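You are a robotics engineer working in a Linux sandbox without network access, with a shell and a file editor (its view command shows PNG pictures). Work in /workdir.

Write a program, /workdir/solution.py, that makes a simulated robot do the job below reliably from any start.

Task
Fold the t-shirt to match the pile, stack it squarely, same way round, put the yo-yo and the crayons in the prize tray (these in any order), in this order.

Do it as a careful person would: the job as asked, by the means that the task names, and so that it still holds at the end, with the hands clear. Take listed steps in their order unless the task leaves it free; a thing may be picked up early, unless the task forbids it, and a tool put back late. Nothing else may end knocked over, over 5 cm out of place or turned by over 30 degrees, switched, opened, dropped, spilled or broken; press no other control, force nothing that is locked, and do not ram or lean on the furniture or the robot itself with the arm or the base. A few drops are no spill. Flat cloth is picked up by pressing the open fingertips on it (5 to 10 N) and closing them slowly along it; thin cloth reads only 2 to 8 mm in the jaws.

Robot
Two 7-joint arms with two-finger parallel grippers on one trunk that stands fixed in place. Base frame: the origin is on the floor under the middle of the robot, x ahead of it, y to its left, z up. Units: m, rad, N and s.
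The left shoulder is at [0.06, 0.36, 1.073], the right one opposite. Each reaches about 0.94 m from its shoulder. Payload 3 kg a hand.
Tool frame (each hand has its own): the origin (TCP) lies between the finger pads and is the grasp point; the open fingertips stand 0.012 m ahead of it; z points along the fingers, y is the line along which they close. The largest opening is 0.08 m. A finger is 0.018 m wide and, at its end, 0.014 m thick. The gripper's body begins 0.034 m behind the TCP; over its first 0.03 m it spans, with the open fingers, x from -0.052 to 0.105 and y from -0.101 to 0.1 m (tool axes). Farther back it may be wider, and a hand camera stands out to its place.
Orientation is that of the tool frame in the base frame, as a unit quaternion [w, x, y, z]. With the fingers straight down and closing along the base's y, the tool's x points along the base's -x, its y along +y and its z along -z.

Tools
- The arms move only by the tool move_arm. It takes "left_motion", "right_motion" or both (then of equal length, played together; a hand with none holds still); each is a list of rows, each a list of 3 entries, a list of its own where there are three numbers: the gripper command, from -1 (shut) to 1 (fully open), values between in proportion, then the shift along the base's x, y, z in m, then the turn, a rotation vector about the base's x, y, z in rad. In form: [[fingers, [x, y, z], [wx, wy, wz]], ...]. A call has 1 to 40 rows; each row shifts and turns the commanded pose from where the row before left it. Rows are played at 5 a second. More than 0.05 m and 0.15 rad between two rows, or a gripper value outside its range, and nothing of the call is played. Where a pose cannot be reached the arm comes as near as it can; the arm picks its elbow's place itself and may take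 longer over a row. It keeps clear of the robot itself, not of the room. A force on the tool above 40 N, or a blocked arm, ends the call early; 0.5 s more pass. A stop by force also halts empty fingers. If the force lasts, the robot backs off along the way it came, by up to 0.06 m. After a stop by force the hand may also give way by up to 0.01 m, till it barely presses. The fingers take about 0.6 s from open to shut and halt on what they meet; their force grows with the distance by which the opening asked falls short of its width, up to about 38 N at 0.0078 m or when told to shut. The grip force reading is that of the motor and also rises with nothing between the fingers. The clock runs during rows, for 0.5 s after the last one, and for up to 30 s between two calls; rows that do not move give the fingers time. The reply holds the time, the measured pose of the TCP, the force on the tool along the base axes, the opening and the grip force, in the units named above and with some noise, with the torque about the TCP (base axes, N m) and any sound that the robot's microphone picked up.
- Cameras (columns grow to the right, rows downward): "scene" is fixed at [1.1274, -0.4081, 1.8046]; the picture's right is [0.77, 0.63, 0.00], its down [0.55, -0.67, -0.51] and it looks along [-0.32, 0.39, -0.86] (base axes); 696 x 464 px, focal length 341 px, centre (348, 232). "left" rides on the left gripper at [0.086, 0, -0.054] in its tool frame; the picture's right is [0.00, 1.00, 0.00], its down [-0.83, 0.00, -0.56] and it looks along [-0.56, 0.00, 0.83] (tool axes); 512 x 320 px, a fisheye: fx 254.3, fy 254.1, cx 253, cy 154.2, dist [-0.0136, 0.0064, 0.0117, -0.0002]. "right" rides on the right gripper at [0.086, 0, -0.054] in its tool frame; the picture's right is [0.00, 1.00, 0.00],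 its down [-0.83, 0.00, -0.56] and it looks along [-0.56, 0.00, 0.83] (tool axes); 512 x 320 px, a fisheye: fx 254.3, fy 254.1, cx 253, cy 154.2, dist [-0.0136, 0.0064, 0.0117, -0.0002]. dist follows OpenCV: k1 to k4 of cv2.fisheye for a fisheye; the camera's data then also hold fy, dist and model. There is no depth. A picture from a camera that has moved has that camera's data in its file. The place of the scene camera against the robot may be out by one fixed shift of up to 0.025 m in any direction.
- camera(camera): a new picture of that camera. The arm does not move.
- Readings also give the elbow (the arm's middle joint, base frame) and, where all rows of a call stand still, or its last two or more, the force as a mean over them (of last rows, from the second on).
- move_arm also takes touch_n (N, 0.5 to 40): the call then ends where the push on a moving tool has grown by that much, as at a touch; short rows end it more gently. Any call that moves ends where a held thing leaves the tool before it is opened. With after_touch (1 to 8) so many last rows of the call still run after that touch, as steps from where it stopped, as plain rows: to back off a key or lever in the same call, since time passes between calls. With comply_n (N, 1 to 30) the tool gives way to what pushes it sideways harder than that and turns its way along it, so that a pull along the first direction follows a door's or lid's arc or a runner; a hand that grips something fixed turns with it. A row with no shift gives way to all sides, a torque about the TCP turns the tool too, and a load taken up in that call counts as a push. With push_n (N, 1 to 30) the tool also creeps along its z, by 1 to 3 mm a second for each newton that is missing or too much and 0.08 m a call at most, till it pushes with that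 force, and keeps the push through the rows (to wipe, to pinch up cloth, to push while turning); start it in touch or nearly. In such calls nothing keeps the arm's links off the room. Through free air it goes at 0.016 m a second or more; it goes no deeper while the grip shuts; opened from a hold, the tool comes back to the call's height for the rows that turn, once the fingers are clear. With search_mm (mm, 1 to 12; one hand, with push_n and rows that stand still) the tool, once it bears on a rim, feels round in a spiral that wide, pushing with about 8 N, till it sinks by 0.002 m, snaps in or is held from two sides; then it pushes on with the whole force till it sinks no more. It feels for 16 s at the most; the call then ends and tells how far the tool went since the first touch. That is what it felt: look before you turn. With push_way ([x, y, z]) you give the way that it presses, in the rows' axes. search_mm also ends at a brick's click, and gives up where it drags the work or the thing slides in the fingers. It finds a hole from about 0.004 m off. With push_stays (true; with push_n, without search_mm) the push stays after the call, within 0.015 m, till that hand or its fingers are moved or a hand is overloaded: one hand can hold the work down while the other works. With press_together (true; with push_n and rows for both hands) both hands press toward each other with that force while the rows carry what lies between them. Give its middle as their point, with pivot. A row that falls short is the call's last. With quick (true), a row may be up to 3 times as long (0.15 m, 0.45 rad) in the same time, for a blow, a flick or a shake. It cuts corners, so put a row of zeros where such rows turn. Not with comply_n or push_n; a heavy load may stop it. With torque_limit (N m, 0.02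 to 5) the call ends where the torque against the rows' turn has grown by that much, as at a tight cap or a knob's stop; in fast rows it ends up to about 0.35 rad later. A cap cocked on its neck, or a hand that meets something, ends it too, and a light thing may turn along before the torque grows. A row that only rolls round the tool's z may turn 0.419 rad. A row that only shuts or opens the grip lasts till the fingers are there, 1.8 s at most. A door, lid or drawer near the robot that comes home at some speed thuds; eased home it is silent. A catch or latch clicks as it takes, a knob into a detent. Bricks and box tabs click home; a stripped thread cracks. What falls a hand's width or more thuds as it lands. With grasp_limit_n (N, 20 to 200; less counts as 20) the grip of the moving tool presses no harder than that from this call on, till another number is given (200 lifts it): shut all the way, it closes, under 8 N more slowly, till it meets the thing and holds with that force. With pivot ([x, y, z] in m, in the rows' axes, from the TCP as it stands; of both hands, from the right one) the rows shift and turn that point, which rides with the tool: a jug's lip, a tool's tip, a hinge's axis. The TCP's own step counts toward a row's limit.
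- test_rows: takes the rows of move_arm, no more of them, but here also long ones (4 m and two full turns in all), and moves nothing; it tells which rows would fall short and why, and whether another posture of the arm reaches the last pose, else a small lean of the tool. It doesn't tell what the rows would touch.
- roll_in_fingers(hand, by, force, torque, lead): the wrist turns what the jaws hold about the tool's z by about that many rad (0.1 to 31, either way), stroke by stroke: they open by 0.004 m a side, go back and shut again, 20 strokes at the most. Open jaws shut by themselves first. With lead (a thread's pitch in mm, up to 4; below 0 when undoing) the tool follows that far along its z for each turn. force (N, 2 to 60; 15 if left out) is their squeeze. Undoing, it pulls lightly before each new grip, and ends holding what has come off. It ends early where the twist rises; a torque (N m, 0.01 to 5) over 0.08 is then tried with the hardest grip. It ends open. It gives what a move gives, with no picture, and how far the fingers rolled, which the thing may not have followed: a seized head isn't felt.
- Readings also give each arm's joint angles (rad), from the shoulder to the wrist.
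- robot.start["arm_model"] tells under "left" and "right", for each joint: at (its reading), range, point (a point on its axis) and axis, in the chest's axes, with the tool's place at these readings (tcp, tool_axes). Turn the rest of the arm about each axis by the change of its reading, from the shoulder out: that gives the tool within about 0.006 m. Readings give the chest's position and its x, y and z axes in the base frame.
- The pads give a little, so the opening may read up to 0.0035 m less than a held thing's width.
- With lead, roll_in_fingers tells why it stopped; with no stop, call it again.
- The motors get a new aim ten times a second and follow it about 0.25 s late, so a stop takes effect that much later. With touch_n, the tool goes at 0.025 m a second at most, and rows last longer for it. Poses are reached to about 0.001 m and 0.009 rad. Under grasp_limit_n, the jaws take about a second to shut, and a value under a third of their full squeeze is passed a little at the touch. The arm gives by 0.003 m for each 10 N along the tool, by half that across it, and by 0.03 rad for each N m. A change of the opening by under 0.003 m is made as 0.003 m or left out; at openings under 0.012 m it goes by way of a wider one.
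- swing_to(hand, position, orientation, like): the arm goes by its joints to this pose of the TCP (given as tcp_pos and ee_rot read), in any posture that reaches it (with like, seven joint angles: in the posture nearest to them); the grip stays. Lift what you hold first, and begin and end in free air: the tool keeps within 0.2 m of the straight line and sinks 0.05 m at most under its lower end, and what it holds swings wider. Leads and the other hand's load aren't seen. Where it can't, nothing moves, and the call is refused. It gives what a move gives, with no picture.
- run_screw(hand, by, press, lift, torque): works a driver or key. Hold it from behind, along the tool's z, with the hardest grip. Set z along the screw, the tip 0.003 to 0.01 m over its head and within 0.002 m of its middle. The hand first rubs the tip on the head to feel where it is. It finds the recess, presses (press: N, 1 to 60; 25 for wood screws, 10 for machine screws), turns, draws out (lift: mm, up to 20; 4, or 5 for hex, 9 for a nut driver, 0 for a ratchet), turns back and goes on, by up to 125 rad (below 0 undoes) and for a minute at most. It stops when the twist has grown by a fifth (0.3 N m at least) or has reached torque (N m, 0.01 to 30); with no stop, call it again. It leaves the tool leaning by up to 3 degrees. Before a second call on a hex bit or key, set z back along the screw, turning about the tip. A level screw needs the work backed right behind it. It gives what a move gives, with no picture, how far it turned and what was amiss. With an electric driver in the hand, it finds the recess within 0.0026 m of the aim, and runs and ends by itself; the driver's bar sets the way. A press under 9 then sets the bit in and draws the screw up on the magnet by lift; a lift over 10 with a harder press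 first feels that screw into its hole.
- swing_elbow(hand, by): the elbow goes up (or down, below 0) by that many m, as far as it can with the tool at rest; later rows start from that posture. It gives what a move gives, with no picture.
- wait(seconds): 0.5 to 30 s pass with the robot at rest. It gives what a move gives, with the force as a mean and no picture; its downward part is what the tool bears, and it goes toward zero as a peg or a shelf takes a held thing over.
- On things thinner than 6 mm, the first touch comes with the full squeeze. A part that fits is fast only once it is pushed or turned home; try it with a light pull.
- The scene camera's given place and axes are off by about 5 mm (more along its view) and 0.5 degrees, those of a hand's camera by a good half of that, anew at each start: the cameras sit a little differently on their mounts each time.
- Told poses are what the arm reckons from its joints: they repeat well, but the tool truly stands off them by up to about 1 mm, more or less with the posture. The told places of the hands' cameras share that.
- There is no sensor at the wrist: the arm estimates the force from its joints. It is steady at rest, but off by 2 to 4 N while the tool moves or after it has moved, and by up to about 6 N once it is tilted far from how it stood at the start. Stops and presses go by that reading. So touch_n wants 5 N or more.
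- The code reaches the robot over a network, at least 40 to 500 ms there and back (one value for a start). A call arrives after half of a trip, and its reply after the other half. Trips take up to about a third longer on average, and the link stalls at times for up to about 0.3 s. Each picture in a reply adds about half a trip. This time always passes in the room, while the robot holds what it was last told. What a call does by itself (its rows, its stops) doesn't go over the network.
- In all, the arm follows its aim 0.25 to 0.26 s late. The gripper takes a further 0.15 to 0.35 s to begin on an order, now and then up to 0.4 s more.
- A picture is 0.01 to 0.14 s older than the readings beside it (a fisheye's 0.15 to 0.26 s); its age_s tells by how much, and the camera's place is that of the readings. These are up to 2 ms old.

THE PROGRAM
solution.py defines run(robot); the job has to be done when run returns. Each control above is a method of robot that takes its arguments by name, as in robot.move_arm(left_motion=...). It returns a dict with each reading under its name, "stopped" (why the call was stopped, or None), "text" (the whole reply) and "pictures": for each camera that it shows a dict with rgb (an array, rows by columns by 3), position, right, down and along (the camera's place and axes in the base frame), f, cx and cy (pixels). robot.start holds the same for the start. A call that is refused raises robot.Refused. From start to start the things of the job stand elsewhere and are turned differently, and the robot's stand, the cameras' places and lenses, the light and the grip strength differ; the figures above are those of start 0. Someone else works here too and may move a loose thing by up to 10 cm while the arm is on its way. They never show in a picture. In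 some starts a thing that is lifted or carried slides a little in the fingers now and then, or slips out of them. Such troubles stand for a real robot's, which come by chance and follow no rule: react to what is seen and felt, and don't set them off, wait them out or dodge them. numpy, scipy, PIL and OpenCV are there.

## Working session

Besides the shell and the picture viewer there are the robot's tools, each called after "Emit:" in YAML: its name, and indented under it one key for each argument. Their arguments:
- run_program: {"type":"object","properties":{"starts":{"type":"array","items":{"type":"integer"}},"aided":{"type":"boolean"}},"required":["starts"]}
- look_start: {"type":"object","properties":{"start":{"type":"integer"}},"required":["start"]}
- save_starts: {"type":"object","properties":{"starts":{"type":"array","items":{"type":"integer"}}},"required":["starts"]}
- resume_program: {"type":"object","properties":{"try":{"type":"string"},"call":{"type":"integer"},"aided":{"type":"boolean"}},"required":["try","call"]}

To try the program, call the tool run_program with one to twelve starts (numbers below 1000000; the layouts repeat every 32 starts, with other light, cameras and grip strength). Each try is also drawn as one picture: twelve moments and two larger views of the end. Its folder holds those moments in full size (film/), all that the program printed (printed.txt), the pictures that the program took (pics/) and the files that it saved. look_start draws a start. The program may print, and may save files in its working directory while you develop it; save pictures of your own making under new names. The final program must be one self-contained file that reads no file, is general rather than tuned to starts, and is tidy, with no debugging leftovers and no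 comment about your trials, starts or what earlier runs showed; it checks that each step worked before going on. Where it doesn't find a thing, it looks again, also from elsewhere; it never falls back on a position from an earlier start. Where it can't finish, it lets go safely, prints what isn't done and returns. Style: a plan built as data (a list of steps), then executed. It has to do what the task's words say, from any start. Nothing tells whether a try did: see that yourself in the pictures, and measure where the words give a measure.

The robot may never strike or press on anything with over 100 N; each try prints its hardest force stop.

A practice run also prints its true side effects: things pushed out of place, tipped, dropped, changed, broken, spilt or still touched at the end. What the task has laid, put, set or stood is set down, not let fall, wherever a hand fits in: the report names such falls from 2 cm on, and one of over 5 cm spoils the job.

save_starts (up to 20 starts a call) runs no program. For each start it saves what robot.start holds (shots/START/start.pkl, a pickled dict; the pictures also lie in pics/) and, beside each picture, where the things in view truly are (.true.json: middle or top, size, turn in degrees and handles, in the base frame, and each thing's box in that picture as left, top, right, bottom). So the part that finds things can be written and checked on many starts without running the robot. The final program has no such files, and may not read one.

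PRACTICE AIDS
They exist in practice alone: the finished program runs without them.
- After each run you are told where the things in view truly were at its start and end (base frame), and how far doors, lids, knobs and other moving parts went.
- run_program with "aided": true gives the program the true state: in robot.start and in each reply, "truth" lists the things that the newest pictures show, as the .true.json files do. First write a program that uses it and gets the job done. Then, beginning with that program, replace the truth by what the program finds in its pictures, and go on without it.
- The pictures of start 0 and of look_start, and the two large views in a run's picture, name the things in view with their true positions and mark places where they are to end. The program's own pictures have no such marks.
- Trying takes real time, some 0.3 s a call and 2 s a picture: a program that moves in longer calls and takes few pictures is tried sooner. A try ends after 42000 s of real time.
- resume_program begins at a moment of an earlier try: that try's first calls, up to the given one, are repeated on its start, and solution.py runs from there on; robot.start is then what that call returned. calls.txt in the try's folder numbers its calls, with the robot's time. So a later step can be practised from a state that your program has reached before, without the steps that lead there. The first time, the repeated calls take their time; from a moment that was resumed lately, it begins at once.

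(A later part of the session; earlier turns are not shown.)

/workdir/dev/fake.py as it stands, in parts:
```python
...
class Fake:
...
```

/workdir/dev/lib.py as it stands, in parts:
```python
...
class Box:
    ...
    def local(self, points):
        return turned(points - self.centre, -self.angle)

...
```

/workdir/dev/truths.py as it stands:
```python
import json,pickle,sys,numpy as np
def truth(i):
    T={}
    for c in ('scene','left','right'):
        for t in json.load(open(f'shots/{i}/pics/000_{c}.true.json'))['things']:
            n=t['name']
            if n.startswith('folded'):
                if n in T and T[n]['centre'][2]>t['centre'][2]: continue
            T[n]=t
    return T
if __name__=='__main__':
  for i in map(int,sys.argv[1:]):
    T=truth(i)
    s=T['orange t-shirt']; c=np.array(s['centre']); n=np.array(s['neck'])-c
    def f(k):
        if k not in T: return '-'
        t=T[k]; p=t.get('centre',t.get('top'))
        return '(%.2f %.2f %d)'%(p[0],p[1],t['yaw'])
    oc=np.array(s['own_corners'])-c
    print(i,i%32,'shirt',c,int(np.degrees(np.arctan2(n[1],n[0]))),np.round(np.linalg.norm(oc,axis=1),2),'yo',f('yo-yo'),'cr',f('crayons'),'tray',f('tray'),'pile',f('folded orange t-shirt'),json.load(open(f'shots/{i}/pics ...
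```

```bash
cd /workdir
cat > dev/stands.py <<'E'
import sys; sys.path.insert(0,'/workdir/dev')
from fake import *
import os
o=[]
for s in sorted(map(int,os.listdir('/workdir/shots'))):
    f=Fake(s); p=f.table.local(np.zeros(2)); o.append((s,*p,f.table.angle))
o=np.array(o); odd=(abs(o[:,3])>.3)|(abs(o[:,2])>.6)
print(len(o),'odd',[(int(r[0]),int(r[0])%32,*np.round(r[1:],2).tolist()) for r in o[odd]])
n=o[~odd]; print('edge dist',np.percentile(-n[:,1]-.35,[0,5,25,50,75,90,95,98,100]),'lateral',np.percentile(n[:,2],[0,2,5,25,50,75,90,95,100]))
print('far',[(int(r[0]),round(-r[1]-.35,2)) for r in n[np.argsort(n[:,1])[:14]].tolist()])
print('left',[(int(r[0]),round(r[2],2)) for r in n[np.argsort(n[:,2])[:8]].tolist()],'right',[(int(r[0]),round(r[2],2)) for r in n[np.argsort(-n[:,2])[:12]].tolist()])
E
python3 dev/stands.py
```

```text
192 odd [(5, 5, 0.56, 0.73, 2.52), (69, 5, 0.61, 0.78, -2.98), (97, 1, -0.81, -0.12, 0.7), (101, 5, 0.56, 0.73, 2.52), (165, 5, 0.56, 0.73, 2.52), (208, 16, 0.59, 0.82, -3.11), (321, 1, -0.81, -0.12, 0.7), (325, 5, 0.61, 0.78, -2.98), (353, 1, -0.81, -0.12, 0.7), (357, 5, 0.61, 0.78, -2.98)]
edge dist [0.176 0.199 0.233 0.266 0.329 0.374 0.41  0.457 0.497] lateral [-0.291 -0.248 -0.189  0.061  0.16   0.243  0.368  0.415  0.527]
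far [(202, 0.5), (362, 0.5), (96, 0.49), (0, 0.48), (358, 0.44), (6, 0.44), (326, 0.44), (330, 0.44), (34, 0.41), (98, 0.41), (104, 0.41), (328, 0.41), (66, 0.41), (55, 0.41)]
left [(46, -0.29), (55, -0.29), (359, -0.25), (7, -0.25), (103, -0.25), (71, -0.25), (320, -0.23), (33, -0.22)] right [(360, 0.53), (72, 0.52), (40, 0.47), (336, 0.44), (48, 0.44), (368, 0.43), (304, 0.43), (16, 0.43), (331, 0.42), (107, 0.42), (363, 0.42), (133, 0.4)]
```

```bash
cd /workdir && wc -l src/*
```

```text
  111 src/a_head.py
  216 src/b_vision.py
  204 src/c_arms.py
  109 src/d_table.py
  241 src/e_work.py
  255 src/f_fold.py
  237 src/g_stack.py
  214 src/h_toys.py
   67 src/i_plan.py
 1654 total
```

```bash
cd /workdir && cat src/f_fold.py src/g_stack.py
```

```text
# ---------------------------------------------------------------- spreading and folding the shirt

INSET, TAPER, STRIP_LENGTH = 0.018, 0.006, 0.475
# Folding a side under, per waypoint: how far inward and how high the hands go, and their share of the way to the fold line.
SLEEVE_TUCK = np.array([[0, 0, 0], [0.015, 0.06, 0.3], [0.08, 0.145, 0.7], [0.19, 0.178, 1],
                        [0.125, 0.138, 1], [0.095, 0.072, 1], [-0.016, 0.022, 1]])
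SIDE_TUCK = np.array([[0, 0, 0], [0.015, 0.06, 0.4], [0.06, 0.11, 0.8], [0.13, 0.115, 1], [-0.016, 0.022, 1]])


def shoulder_point(y):
    """The pattern's place just inside the shoulder seam at that distance from the middle line."""
    return np.array([np.interp(abs(y), *np.array([NECK_SIDE, SHOULDER_END]).T[::-1]) - INSET, y])


class Folder(Worker):
    def table_axis(self):
        return self.table.extent.angle + np.pi / 2

    def draw_out(self, shirt):
        """Lifts the heap by a corner and lays it out long, to the right. The hand keeps hold; returns it and its way."""
        def promise(corner):
            """The shirt's own corners stick out far and are about square; those on the near side are seen best."""
            spare = min(0, max(reach_to_spare(hand, corner.grip) for hand in SIDE), self.table.room(corner.grip) + 0.02)
            offset = corner.place - shirt.middle
            known = self.first_corner is not None and length(corner.place - self.first_corner) < 0.06
            return length(offset) - 0.1 * offset[0] - 0.15 * abs(corner.sharpness - 0.7) + 10 * spare + 0.1 * known
        corner = max(shirt.corners, key=promise)
        hand = 'right' if reach_to_spare('right', corner.grip) > min(0.02, reach_to_spare('left', corner.grip)) else 'left'
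        hanging = DIAGONAL - 0.01
        cloth = covering(np.array([[0.03, 0], [-0.3, 0.1], [-hanging, 0.08], [-hanging, -0.08], [-0.3, -0.1]]))
        holds = [(hand, [0, 0], LEANING_REACH), (hand, [-hanging - 0.035, 0], UPRIGHT_REACH), ('right', [0, 0], LEANING_REACH),
                 ('left', [0.08 - hanging, 0.08], UPRIGHT_REACH), ('left', [0.08 - hanging, -0.08], UPRIGHT_REACH)]
        misfit, goal, heading = self.table.best_site(cloth, holds, angles_about(self.table_axis() + np.pi, 0.6), shirt.middle)
        log('draw_out', hand, corner.grip, misfit, goal, heading)  #dbg
        twist = wrap(heading - bearing(corner.pointing)) + np.pi / 2
        route, = lay_routes([corner.grip], [goal], [descent(hanging, hanging)], way(heading), wrap(twist))
        paths = self.plan_paths([{hand: Grip(turned(corner.pointing, np.pi / 2), route[:-1])}])
        self.pinch(paths, 0.045)
        self.lift_and_lay(paths)
        self.first_corner, self.table.things['shirt'].centre = goal, goal - way(heading) * hanging / 2
        return hand, way(heading)

    def plan_spread(self, places, closings, near, sleeve_hand, trail):
        """Plans to lay the shirt out between a sleeve's tip and the opposite corner of the hem.

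        It trails away from the robot (1) or toward it (-1). The hand at the sleeve has to reach the trailing shoulder afterwards."""
        span, hanging = places['left'] - places['right'], 0.37
        ends = {hand: np.array([0, side * (length(span) - 0.01) / 2]) for hand, side in SIDE.items()}
        cloth = covering(np.array([[-0.02, 0.28], [-0.02, -0.28], [0.35, -0.1], [0.33, 0.03], [0.2, 0.22]]) * [trail, SIDE[sleeve_hand]])
        holds = [(hand, end + [trail * back, 0], reach) for hand, end in ends.items()
                 for back, reach in ((0, LEANING_REACH), (hanging + 0.035, RAISED_REACH))]
        holds.append((sleeve_hand, [trail * 0.27, 0], UPRIGHT_REACH))
        misfit, origin, angle = self.table.best_site(cloth, holds, angles_about(self.table_axis() - np.pi / 2, 0.6), near)
        log('spread', length(span), misfit, origin, angle)  #dbg
        routes = lay_routes([places[hand] for hand in SIDE], origin + turned(list(ends.values()), angle), [descent(hanging, hanging)] * 2, -trail * way(angle))
        return {hand: Grip(closings[hand], route) for hand, route in zip(SIDE, routes)}

    def open_out(self, shirt):
        """Takes a corner and then the one that hangs lowest from it, and lays the shirt out between the two.

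        The first corner belongs in the right hand. If that cannot reach it, the left one brings it over.
        Should the two not be the ends of a diagonal, the next try begins with the second."""
        hand, direction = self.draw_out(shirt)
        held = self.arms.pose(hand)[:2]
        if hand == 'left':
            self.let_go([hand], 0.02 * direction)
            shirt = self.see_shirt()
            held = max(shirt.corners, key=lambda c: c.place @ direction).grip
        elif not (shirt := self.shirt_in(self.look(held - 0.42 * direction, 0.45, 'left'))):
            raise Trouble('the shirt is not in sight')
        corner = max(shirt.corners, key=lambda c: length(c.place - held) + 0.15 * c.sharpness)
        if length(corner.grip - held) < 0.75 * DIAGONAL:
            if hand == 'right':
                self.let_go([hand])
            self.first_corner = corner.place
            return
        closings = {'right': turned(direction, np.pi / 2), 'left': turned(corner.pointing, np.pi / 2)}
        self.lay(self.plan_spread({'right': held, 'left': corner.grip}, closings, shirt.middle, 'right', -1))
        self.first_corner = self.arms.pose('left')[:2]

    def lay_site(self, hands, points, near, ignore=()):
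        """Where to lay the shirt that the hands hold by two points of one side, the first at the shoulder.

        They have to reach its other side as well, and both have to reach its waist."""
        side, half = np.sign(points[0][1]), self.half_width
        cloth = covering(PATTERN[::9])
        cloth[:, 1] = side * np.minimum(side * cloth[:, 1], np.interp(cloth[:, 0], (HEM[0], 0), (HEM[1], half)))
        holds = []
        for hand, point, waist_reach in zip(hands, points, (NEAR_HAND_REACH, FAR_HAND_REACH)):
            holds += [(hand, point, UPRIGHT_REACH), (hand, [point[0], -side * half], LEANING_REACH),
                      (hand, [point[0], -side * (SLEEVE[1] + 0.035)], RAISED_REACH), (hand, [WAIST, SIDE[hand] * 0.08], waist_reach)]
        angles = angles_about(self.table_axis() + np.pi * (hands[0] == 'right'), 0.9)

        def in_the_way(necks, angle):
            """The cost of how far the folded strip would have to be dragged along, or the pile's berth be moved aside."""
            x, y = np.moveaxis(turned(along_edges(self.berth.corners(), 0.04) - necks[:, None], -angle) - [WAIST, 0], -1, 0)
            along, aside = STRIP_LENGTH / 2 + 0.04 - x * np.sign(x.mean(1))[:, None], half + 0.04 - y * np.sign(y.mean(1))[:, None]
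            along, aside = (np.max(need * (other > 0.02), 1, initial=0) for need, other in ((along, aside), (aside, along)))
            return np.minimum(0.5 * along + 10 * np.maximum(along - 0.17, 0), 0.5 * aside + 60 * aside ** 2)
        return self.table.best_site(cloth, holds, angles, near, ignore, self.berth and in_the_way)

    def lay(self, grips):
        """Lays the shirt out with both hands. Waypoints in the air that lie too far off are drawn in."""
        for row in range(1, len(LIFT) + len(LAY) - 2):
            for hand in 2 * list(SIDE):
                outward = grips[hand].route[row, :2] - SHOULDER[hand][:2]
                for grip in grips.values():
                    grip.route[row, :2] -= unit(outward) * max(0, length(outward) - RAISED_REACH[1])
        paths = self.plan_paths([grips])
        middle_line = np.mean([grip.route[len(LIFT):, :2] for grip in grips.values()], 0)
        self.pinch(paths)
        self.lift_and_lay(paths, taut=True)
        self.let_go(paths, 0.02 * unit(middle_line[-1] - middle_line[0]))
        self.table.things['shirt'].centre = middle_line.mean(0)

    def plan_flat(self, shirt, side):
        """Plans to take a shoulder and the hem's corner below it and lay the shirt flat, face up."""
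        points = np.array([shoulder_point(side * (self.half_width + 0.01)), (HEM + [0.015, -0.015]) * [1, side]])
        cloth = GRID[shirt.blob]
        away = length(cloth - shirt.place((HEM + [-0.03, 0.03]) * [1, side]))
        if away.min() > 0.14 or shirt.flatness(points[0], 0.045) < 0.5:
            return None
        places = np.array([shirt.inside(shirt.spot(points[0])), cloth[away < away.min() + 0.032].mean(0)])
        doubt = away.min() - 0.1 * shirt.flatness(SLEEVE * [1, side], 0.1)
        if not shirt.face_up:
            points, side = points * [1, -1], -side
        points[1] = points[0] + unit(points[1] - points[0]) * length(places[1] - places[0])
        above_middle = np.abs(points[:, 1]) - PINCH_GAP / 2
        descents = [descent(above + SLEEVE[1], above + edge[1]) for above, edge in zip(above_middle, (SLEEVE, HEM))]
        plans = []
        for hands in (('left', 'right'), ('right', 'left')):
            awkward = sum(10 * max(0, -reach_to_spare(hand, place)) for hand, place in zip(hands, places))
            awkward += 10 * max(0, SIDE[hands[0]] * (places[1] - places[0])[1] - 0.05)
            if awkward < 0.5:
                misfit, neck, angle = self.lay_site(hands, points, shirt.middle)
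                direction = turned([0, side], angle)
                routes = lay_routes(places, neck + turned(points, angle) - direction * PINCH_GAP / 2, descents, direction)
                grips = {hand: Grip(way(shirt.angle + np.pi / 2), route) for hand, route in zip(hands, routes)}
                plans.append((misfit + awkward + doubt, grips))
                log('plan_lay', hands, misfit, neck, wrap(angle), direction)  #dbg
        return min(plans, key=lambda plan: plan[0], default=None)

    def plan_diagonal(self, shirt, side):
        """Plans to take a sleeve's tip and the opposite corner of the hem, and to lay the shirt with its chest up."""
        corners = [shirt.corner_at(SLEEVE * [1, side], 0.07), shirt.corner_at(HEM * [1, -side], 0.06)]
        if not all(corners):
            return None
        sleeve_hand = 'left' if corners[0].place[1] > corners[1].place[1] else 'right'
        corners = dict(zip((sleeve_hand, OTHER[sleeve_hand]), corners))
        spare = min(reach_to_spare(hand, corner.grip) for hand, corner in corners.items())
        beyond = (shirt.neck - corners['left'].place) @ turned(corners['right'].place - corners['left'].place, np.pi / 2)
        places = {hand: corner.grip for hand, corner in corners.items()}
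        closings = {hand: turned(corner.pointing, np.pi / 2) for hand, corner in corners.items()}
        return -spare, self.plan_spread(places, closings, shirt.middle, sleeve_hand, 1 if (beyond > 0) == shirt.face_up else -1)

    def fold_line(self, side):
        """The two ends of a side's fold in the pattern. It runs in a little, so that the hem ends up hidden."""
        return np.array([shoulder_point(side * self.half_width), [HEM[0] + INSET, side * (self.half_width - TAPER)]])

    def lies_flat(self, shirt):
        ends = np.array([self.fold_line(side) for side in (1, -1)])
        spare = max(min(reach_to_spare(hand, shirt.place(ends[:, 0])).min(), reach_to_spare(OTHER[hand], shirt.place(ends[:, 1])).min())
                    for hand in SIDE)
        log('   flat?', shirt.face_up, spare, shirt.flatness(HEM * [1, 0], 0.11), shirt.flatness(0 * HEM, 0.1), [shirt.flatness(SLEEVE * [1, side], 0.1) for side in (1, -1)])  #dbg
        return (shirt.recognised and shirt.print_shows() and spare > 0 and shirt.flatness(HEM * [1, 0], 0.11) > 0.75
                and shirt.flatness(np.zeros(2), 0.1) > 0.7)

    def lay_by(self, planner, shirt):
        """Lays the shirt out anew, from the side that suits best. Returns whether there was one."""
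        plans = [plan for side in (1, -1) if (plan := planner(shirt, side)) and plan[0] < 0.8]
        for _, grips in sorted(plans, key=lambda plan: plan[0]):
            with suppress(OutOfReach):
                log('DO', planner.__name__)  #dbg
                self.lay(grips)
                return True
        return False

    def lay_flat(self):
        half_done, self.shirt, turn_over = self.shirt, None, False
        if half_done:
            self.lay_by(self.plan_flat, half_done)
        for _ in range(4):
            shirt = self.see_shirt()
            if self.lies_flat(shirt):
                self.shirt = shirt
                return
            turn_over = shirt.recognised and not (shirt.face_up or turn_over)
            planners = (self.plan_diagonal, self.plan_flat) if turn_over else (self.plan_flat, self.plan_diagonal)
            if not (shirt.recognised and any(self.lay_by(planner, shirt) for planner in planners)):
                self.open_out(shirt)
        raise Trouble('the shirt does not lie flat')

    def fold_under(self, shirt, side, narrower=0.0):
        """Lifts one side by its fold line till the rest of it hangs, and lays it back so that this trails underneath."""
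        line, outward = self.fold_line(side), turned([0, side], shirt.angle)
        line[:, 1] -= side * narrower
        outline = turned(shirt.outline - shirt.neck, -shirt.angle)
        hem = outline[outline[:, 0] < HEM[0] + 0.04]
        gathered = np.clip(HEM[1] - (side * hem[:, 1]).max(), 0, 0.03)
        at_hem = hem[length(hem - [HEM[0] - 0.02, line[1, 1] - side * gathered / 2]).argmin()] + [INSET, 0]
        places = [shirt.inside(shirt.spot(line[0])), shirt.inside(shirt.place(at_hem))]
        line[:, 0] = turned(places - shirt.neck, -shirt.angle)[:, 0]
        sleeve_out = (side * outline[:, 1]).max() > HEM[1] + 0.025
        back, up, share = (SLEEVE_TUCK if sleeve_out else SIDE_TUCK).T
        grips = []
        for place, goal, end in zip(places, shirt.place(line) - 0.012 * outward, (1, -1)):
            taut = 0.01 * end * np.minimum(up / 0.07, 1) * share
            track = place + np.outer(share, goal - place) - np.outer(back, outward) + np.outer(taut, way(shirt.angle))
            grips.append(Grip(outward, np.c_[track, np.maximum(up, PINCH_HEIGHT), 0 * up]))
        log('fold_under', side, sleeve_out, gathered, turned(places - shirt.neck, -shirt.angle).ravel())  #dbg
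        paths = self.plan_paths([dict(zip(SIDE, grips)), dict(zip(SIDE, grips[::-1]))])
        self.pinch(paths)
        top = up.argmax() + 1
        for part in (slice(1, top), slice(top, None)):
            self.arms.move({hand: path[part] for hand, path in paths.items()}, speed=0.16, ease=3)
            self.check_held(paths)
            part.start == 1 and snap(self)  #dbg
        self.let_go(paths, 0.02 * outward)

    def see_strip(self):
        """Looks at the shirt with its sides folded in. Returns its outline in the axes of its box."""
        shirt = self.shirt = self.see_shirt(height=0.45)
        box = Box.around(shirt.outline).facing(self.heading)
        x, y = box.local(shirt.outline).T
        sides = [(np.abs(x + 0.01) < 0.3 * box.size[0]) & (y * side > 0) for side in (1, -1)]
        self.strip = Box.around(shirt.outline, box.angle + np.mean([np.polyfit(x[edge], y[edge], 1)[0] for edge in sides]))
< truncated lines 227-260 >
... pinched well inside its edges and through every layer, or the hanging flaps would swing open.
WAIST_INSET, WAIST_GAP, ALL_LAYERS = 0.038, 0.06, 0.0051
HALF_HANGING = NECK_SIDE[0] - WAIST - WAIST_GAP / 2 + 0.01
FOLD_HOLD = np.array([-0.097, 0.06])
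# While the halves hang, the fingers point toward each other by so much at each waypoint; it keeps the sides from flaring.
ROLL = 0.4 * np.array([0, 1, 1, 1, 1, 1, 1, 0.8, 0.3, 0, 0])
GYRATION = 0.088
FOLDED_THICKNESS = 0.035
BARE_TILTS, COVERED_TILTS = (0, -0.15, -0.3), (0.5, 0.4)


def on_arc(pile, goal):
    """How near to the goal one push takes the pile when the fingers slip along its side, as tilted ones do."""
    shift, turn = goal.centre - pile.centre, wrap(goal.angle - pile.angle)
    skew = wrap(bearing(shift) - turn / 2 - pile.angle, np.pi / 2)
    steer = skew * (shift @ shift) / (shift @ shift + 0.06)
    heading = way(bearing(shift) - skew + steer)
    return Box(pile.centre + shift @ heading * heading, pile.size, goal.angle + 2 * steer)


class Stacker(Folder):
    def cloth_on_pile(self, height):
        """The outline and the print of what lies at that height where the pile is."""
        last = self.table.things['pile']
        centre, clear_of_strip = last.centre, self.strip.outside(GRID) > 0 if self.strip else True
        for distance, margin in ((0.42, 0.075), (0.47, 0.045), (0.55, 0.18)):
            picture = self.look(centre, distance)
            view = picture.from_above(self.table.z + height)
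            draw(self, picture, None, along_edges(last.corners(), 0.008), height, last.centre, (180, 144))  #dbg
            for blob in things_in(view, 'cloth', (last.outside(GRID) < (margin if self.home else 0.18)) & clear_of_strip)[:1]:
                centre = GRID[blob].mean(0)
                if wholly_seen(hull(blob), view) and (not self.home or 0.75 < blob.sum() * CELL ** 2 / last.size.prod() < 1.3):
                    return outline_of(blob), lettering(blob, view)
        raise Trouble('the pile is not as it should be')

    def see_pile(self):
        """Looks at the pile from above. The angle of its box is the way from the print to the collar."""
        outline, letters = self.cloth_on_pile(0.75 * self.table.pile_height)
        pile, last = Box.around(outline), self.table.things['pile']
        if self.home and np.abs(pile.facing(last.angle).size - self.home.size).max() > 0.025:
            raise Trouble('the pile has lost its shape')
        if self.home:
            pile = pile.facing(last.angle)
        elif len(letters) * CELL ** 2 > 0.4 * PRINT_AREA:
            pile = pile.facing(pile.angle + np.pi / 2 * pile.local(letters).std(0).argmin())
            pile = pile.facing(pile.angle + np.pi * (pile.local(letters)[:, 0].mean() > 0))
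        else:
            raise Trouble('the print on the pile does not show')
        self.table.things['pile'] = pile
        log('pile', self.table.things['pile'])  #dbg
        return self.table.things['pile']

    def measure_pile(self):
        table = self.table
        near_corner = max(table.things['pile'].corners(0.05), key=lambda corner: max(reach_to_spare(hand, corner) for hand in SIDE))
        table.pile_height = self.feel_height(near_corner, table.z + 0.06) - table.z
        self.home = self.see_pile()
        self.half_width = self.home.size[1] / 2 - 0.003
        self.berth = next(self.berths(), None)
        log('berth', self.berth)  #dbg

    def berths(self, strip=None):
        """Where one push could take the pile for both hands to lay the shirt on it, the best first."""
        pile, found, ignore = self.table.things['pile'], [], ['pile'] if strip else ['pile', *TOYS]
        shifts = 0.02 * np.array(list(product(range(-25, 26), repeat=2)))
        skews, centres = wrap(bearing(shifts) - pile.angle, np.pi / 2), pile.centre + shifts
        for turn in angles_about(0, 0.75):
            outline = centres[:, None] + turned(along_edges(pile.corners(), 0.05) - pile.centre, turn)
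            room = self.table.room(outline, ignore)
            fits = (np.minimum(room, strip.outside(outline) - 0.005) if strip else room).min(1) > 0.01
            askew = np.abs(skews - turn / 2) * shifts.any(1)
            fits &= (askew < min(0.3, 0.45 - abs(turn) / 2)) & (abs(turn) <= 3 * length(shifts))
            fits |= ~shifts.any(1) & (turn == 0)
            costs = length(shifts) + 0.1 * abs(turn) + 0.2 * askew + 0.1 * shifts.any(1)
            for hand, side in SIDE.items():
                laid, raised = (centres + turned(FOLD_HOLD * [1, side] + [back, 0], pile.angle + turn) for back in (0, HALF_HANGING + 0.035))
                spare = np.minimum(reach_to_spare(hand, laid, STACKING_REACH), reach_to_spare(hand, raised, RAISED_REACH))
                costs += 4 * np.maximum(0.04 - spare, 0) + sum(2 * np.maximum(-reach_to_spare(arm, laid, (0.28, 1)), 0) for arm in SIDE)
                fits &= spare > 0
            found += [(costs[i], Box(centres[i], pile.size, pile.angle + turn)) for i in np.flatnonzero(fits)]
        for cost, berth in sorted(found, key=lambda item: item[0])[:150]:
            berth = pile if np.array_equal(berth.centre, pile.centre) else berth
            berth.cost = cost
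            pushes = (pile, berth, BARE_TILTS), (berth, on_arc(berth, self.home), COVERED_TILTS)
            if berth is pile or all(self.plan_push(*push, ignore, slack=0.005) for push in pushes):
                yield berth

    def plan_push(self, pile, goal, tilts, ignore=('pile',), slack=0.018):
        """A hand and its poses for pushing the pile by its lowest shirt. A tilt keeps the hand off what lies on top."""
        shift, turn = goal.centre - pile.centre, wrap(goal.angle - pile.angle)
        face = pile.facing(bearing(shift) - turn / 2)
        skew = wrap(bearing(shift) - turn / 2 - face.angle)
        aside = np.clip(-face.size[0] / 2 * np.tan(skew) - GYRATION ** 2 * turn / max(length(shift), 0.01), -0.045, 0.045)

        def pose(yaw, tilt, share, off=0.0, up=0.0):
            angle = face.angle + share * turn
            place = pile.centre + share * shift + turned([-face.size[0] / 2 - 0.009 - FINGERTIP * np.sin(tilt) - off, aside], angle)
            return np.r_[place, self.table.z + 0.004 + fingertip_drop(tilt) + up, yaw + share * turn, tilt * way(angle)]
        stations = [(0, 0.025, 0.08), (0, 0.025), *zip(np.linspace(0, 1, 5)), (1, 0.025), (1, 0.025, 0.08)]
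        hands = [(hand, yaw) for hand in sorted(SIDE, key=lambda hand: -SIDE[hand] * pile.centre[1])
                 for yaw in yaws_for(hand, pile.centre + shift / 2, way(face.angle + np.pi / 2))]
        for camera_high, tilt, (hand, yaw) in product((True, False), tilts, hands):
            if camera_high != ((np.cos(yaw - face.angle) < 0) == (tilt > 0)):
                continue
            path = np.array([pose(yaw, tilt, *station) for station in stations])
            path[[0, -1]] = [shifted(hand, raised, 0) for raised in path[[0, -1]]]
            if not (overstretch(hand, path[:, :3], path[:, 4:]).max() > slack or np.abs(path[:, 3] - middle_yaw(hand, path)).max() > YAW_PLAY
                    or any(self.table.clash(station, WIDE_OPEN, ignore) for station in path)):
                return hand, path
        return None

    def push_pile(self, goal, tilts):
        hand, path = self.plan_push(self.table.things['pile'], goal, tilts) or (None, None)
        if not hand or self.arms.shortfall({hand: path}) > 0.004:
            raise Trouble('the pile is out of reach')
        log('push', hand, path[2], path[-3])  #dbg
        self.arms.gap[hand] = WIDE_OPEN
        self.arms.travel({**ASIDE, hand: path[0]}, self.table.z + 0.16)
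        stuck = self.arms.move({hand: path[1:-2]}, speed=0.025, touch_n=18)
        self.arms.move({hand: self.arms.pose(hand) + path[-2:] - path[-3]}, speed=0.1)
        if stuck:
            raise Trouble('the pile does not slide')
        self.table.things['pile'] = goal

    def plan_stacking(self, pile, shift=np.zeros(2)):
        """Plans to pinch both sides of the strip halfway between collar and hem, and to lay it on the pile."""
        x, y = self.strip.local(self.shirt.outline).T
        hem, collar = np.median(x[(x < 0) & (np.abs(y) < 0.07)]), x.max()
        over_the_edge = max(0, STRIP_LENGTH - (collar - hem)) * -np.sign(self.strip.local(pile.centre)[0])
        waist = (hem + collar + over_the_edge) / 2
        edges = [np.median(y[(np.abs(x - waist) < 0.02) & (y * side > 0)]) - side * WAIST_INSET for side in SIDE.values()]
        hold = np.array([FOLD_HOLD[0], np.ptp(edges) / 2 + 0.004])
        routes = lay_routes(self.strip.place([[waist, edge] for edge in edges]) + shift, pile.place([hold, hold * [1, -1]]),
                            [descent(HALF_HANGING, HALF_HANGING)] * 2, -way(pile.angle),
                            base=self.table.pile_height + 0.006, lift=STRAIGHT_LIFT)
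        inward = unit((routes[1] - routes[0])[:, :2]) * ROLL[:, None]
        return self.plan_paths([{hand: Grip(way(self.strip.angle), route, SIDE[hand] * inward) for hand, route in zip(SIDE, routes)}], 1.4)

    def choose_berth(self):
        """The best berth that the arms can serve, and how far the strip has to give way to it along its length."""
        strip = self.strip
        away = -np.sign(strip.local(self.table.things['pile'].centre)[0]) * way(strip.angle)
        options = [(berth.cost + distance + 0.06 * bool(distance), berth, distance * away) for distance in np.arange(0, 0.18, 0.04)
                   for berth in islice(self.berths(Box(strip.centre + distance * away, strip.size, strip.angle)), 0, 21, 10)]
        for _, berth, shift in sorted(options, key=lambda option: option[0]):
            with suppress(Trouble):
                self.plan_stacking(berth, shift)
                log('berth', berth, shift, [round(o[0], 2) for o in options])  #dbg
                return berth, shift
        raise Trouble('there is no room for the pile where both hands reach')

    def drag_strip(self, shift):
        strip = self.strip
        end = strip.centre + unit(shift) * (strip.size[0] / 2 - 0.035)
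        route = [np.r_[end + share * (shift + 0.01 * unit(shift)), up, 0] for share, up in ((0, PINCH_HEIGHT), (0, 0.022), (1, 0.022))]
        paths = self.plan_paths([{hand: Grip(shift, np.array(route))} for hand in SIDE])
        self.pinch(paths)
        self.arms.move({hand: path[1:] for hand, path in paths.items()}, speed=0.06)
        self.let_go(paths, 0.01 * unit(shift))
        self.table.things['shirt'].centre = strip.centre + shift / 2
        self.see_strip()

    def fetch_pile(self):
        berth, shift = self.choose_berth()
        if shift.any():
            self.drag_strip(shift)
        if berth is not self.table.things['pile']:
            self.push_pile(berth, BARE_TILTS)
        self.see_pile()
        self.see_strip()
        self.stacking = self.plan_stacking(self.table.things['pile'])

    def stack(self):
        """Lifts the strip by its waist, so that it folds in half, and lays it on the pile."""
        pile, paths = self.table.things['pile'], self.stacking
        self.shirt = self.strip = None
        self.pinch(paths, WAIST_GAP, ALL_LAYERS, -0.003)
        self.lift_and_lay(paths, speed=0.18)
        self.let_go(paths, -0.02 * way(pile.angle))
        self.on_pile, self.table.pile_topping = Box(np.zeros(2), pile.size, 0), FOLDED_THICKNESS

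    def see_stacked(self):
        """The stacked shirt's outline, its print and the box round its body, in the pile's axes."""
        pile = self.table.things['pile']
        outline, letters = map(pile.local, self.cloth_on_pile(self.table.pile_height + FOLDED_THICKNESS / 2))
        x, y = (outline - outline.mean(0)).T
        sides = [(np.abs(x) < 0.07) & (y * side > 0) for side in (1, -1)]
        return outline, letters, Box.around(outline, np.mean([np.polyfit(x[edge], y[edge], 1)[0] for edge in sides]))

    def check_stack(self):
        pile = self.table.things['pile']
        outline, letters, self.on_pile = self.see_stacked()
        x, y = self.on_pile.local(outline).T
        sticking_out = max(np.max(y * side) - np.median(side * y[(np.abs(x) < 0.08) & (y * side > 0)]) for side in (1, -1))
        off_edges = np.abs(np.abs([outline.min(0), outline.max(0)]) - pile.size / 2).max()
        off_middle = abs(self.on_pile.local(letters.mean(0))[1]) if len(letters) else np.inf
        log('final', pile.size, outline.min(0), outline.max(0), 'size', self.on_pile.size, 'out/edge/mid/turn', np.array([sticking_out, off_edges, off_middle, self.on_pile.angle]), 'widths', np.array([np.ptp(y[np.abs(x - k) < 0.008]) for k in (-0.08, 0, 0.07)])); snap(self)  #dbg
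        if sticking_out > 0.02 or off_edges > 0.027 or off_middle > 0.025 or np.abs(self.on_pile.size - pile.size).max() > 0.032:
            raise Trouble('the shirt does not lie neatly')

    def unstack(self):
        """Takes the shirt off the pile by its shoulders and lays it out on the table."""
        pile, points = self.table.things['pile'], np.array([shoulder_point(side * 0.085) for side in SIDE.values()])
        _, neck, angle = self.lay_site(('right', 'left'), self.fold_line(-1), pile.centre)
        hanging, self.table.pile_topping = points[0, 0] - HEM[0], 0
        routes = lay_routes(pile.place(self.on_pile.place(points + [self.on_pile.size[0] / 2 - 0.02, 0])), neck + turned(points, angle),
                            [descent(hanging, hanging)] * 2, way(angle))
        for route in routes:
            route[0, 2] += self.table.pile_height + 0.006
        paths = self.plan_paths([{hand: Grip(way(pile.angle), route) for hand, route in zip(SIDE, routes)}])
        self.pinch(paths)
        self.on_pile, self.heading, self.table.things['shirt'].centre = None, angle, neck + WAIST * way(angle)
        self.lift_and_lay(paths)
        self.let_go(paths, 0.02 * way(angle))
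        self.see_strip()

    def find_pile_again(self):
        """Updates the pile's place: by the shirt on it, if that hides it."""
        if not self.on_pile:
            return self.see_pile()
        last, seen = self.table.things['pile'], self.see_stacked()[2]
        angle = last.angle + seen.angle - self.on_pile.angle
        self.table.things['pile'] = Box(last.place(seen.centre) - turned(self.on_pile.centre, angle), last.size, angle)
        log('final', self.table.things['pile'].centre - self.home.centre, angle - self.home.angle, 'size', seen.size); snap(self)  #dbg
        return self.table.things['pile']

    def return_pile(self):
        for allowed in (0.015, 0.03, 0.04):
            if not self.home or length(self.table.things['pile'].centre - self.home.centre) < allowed:
                return
            self.push_pile(on_arc(self.table.things['pile'], self.home), COVERED_TILTS)
            self.find_pile_again()
        raise Trouble('the pile is not back in its place')
```

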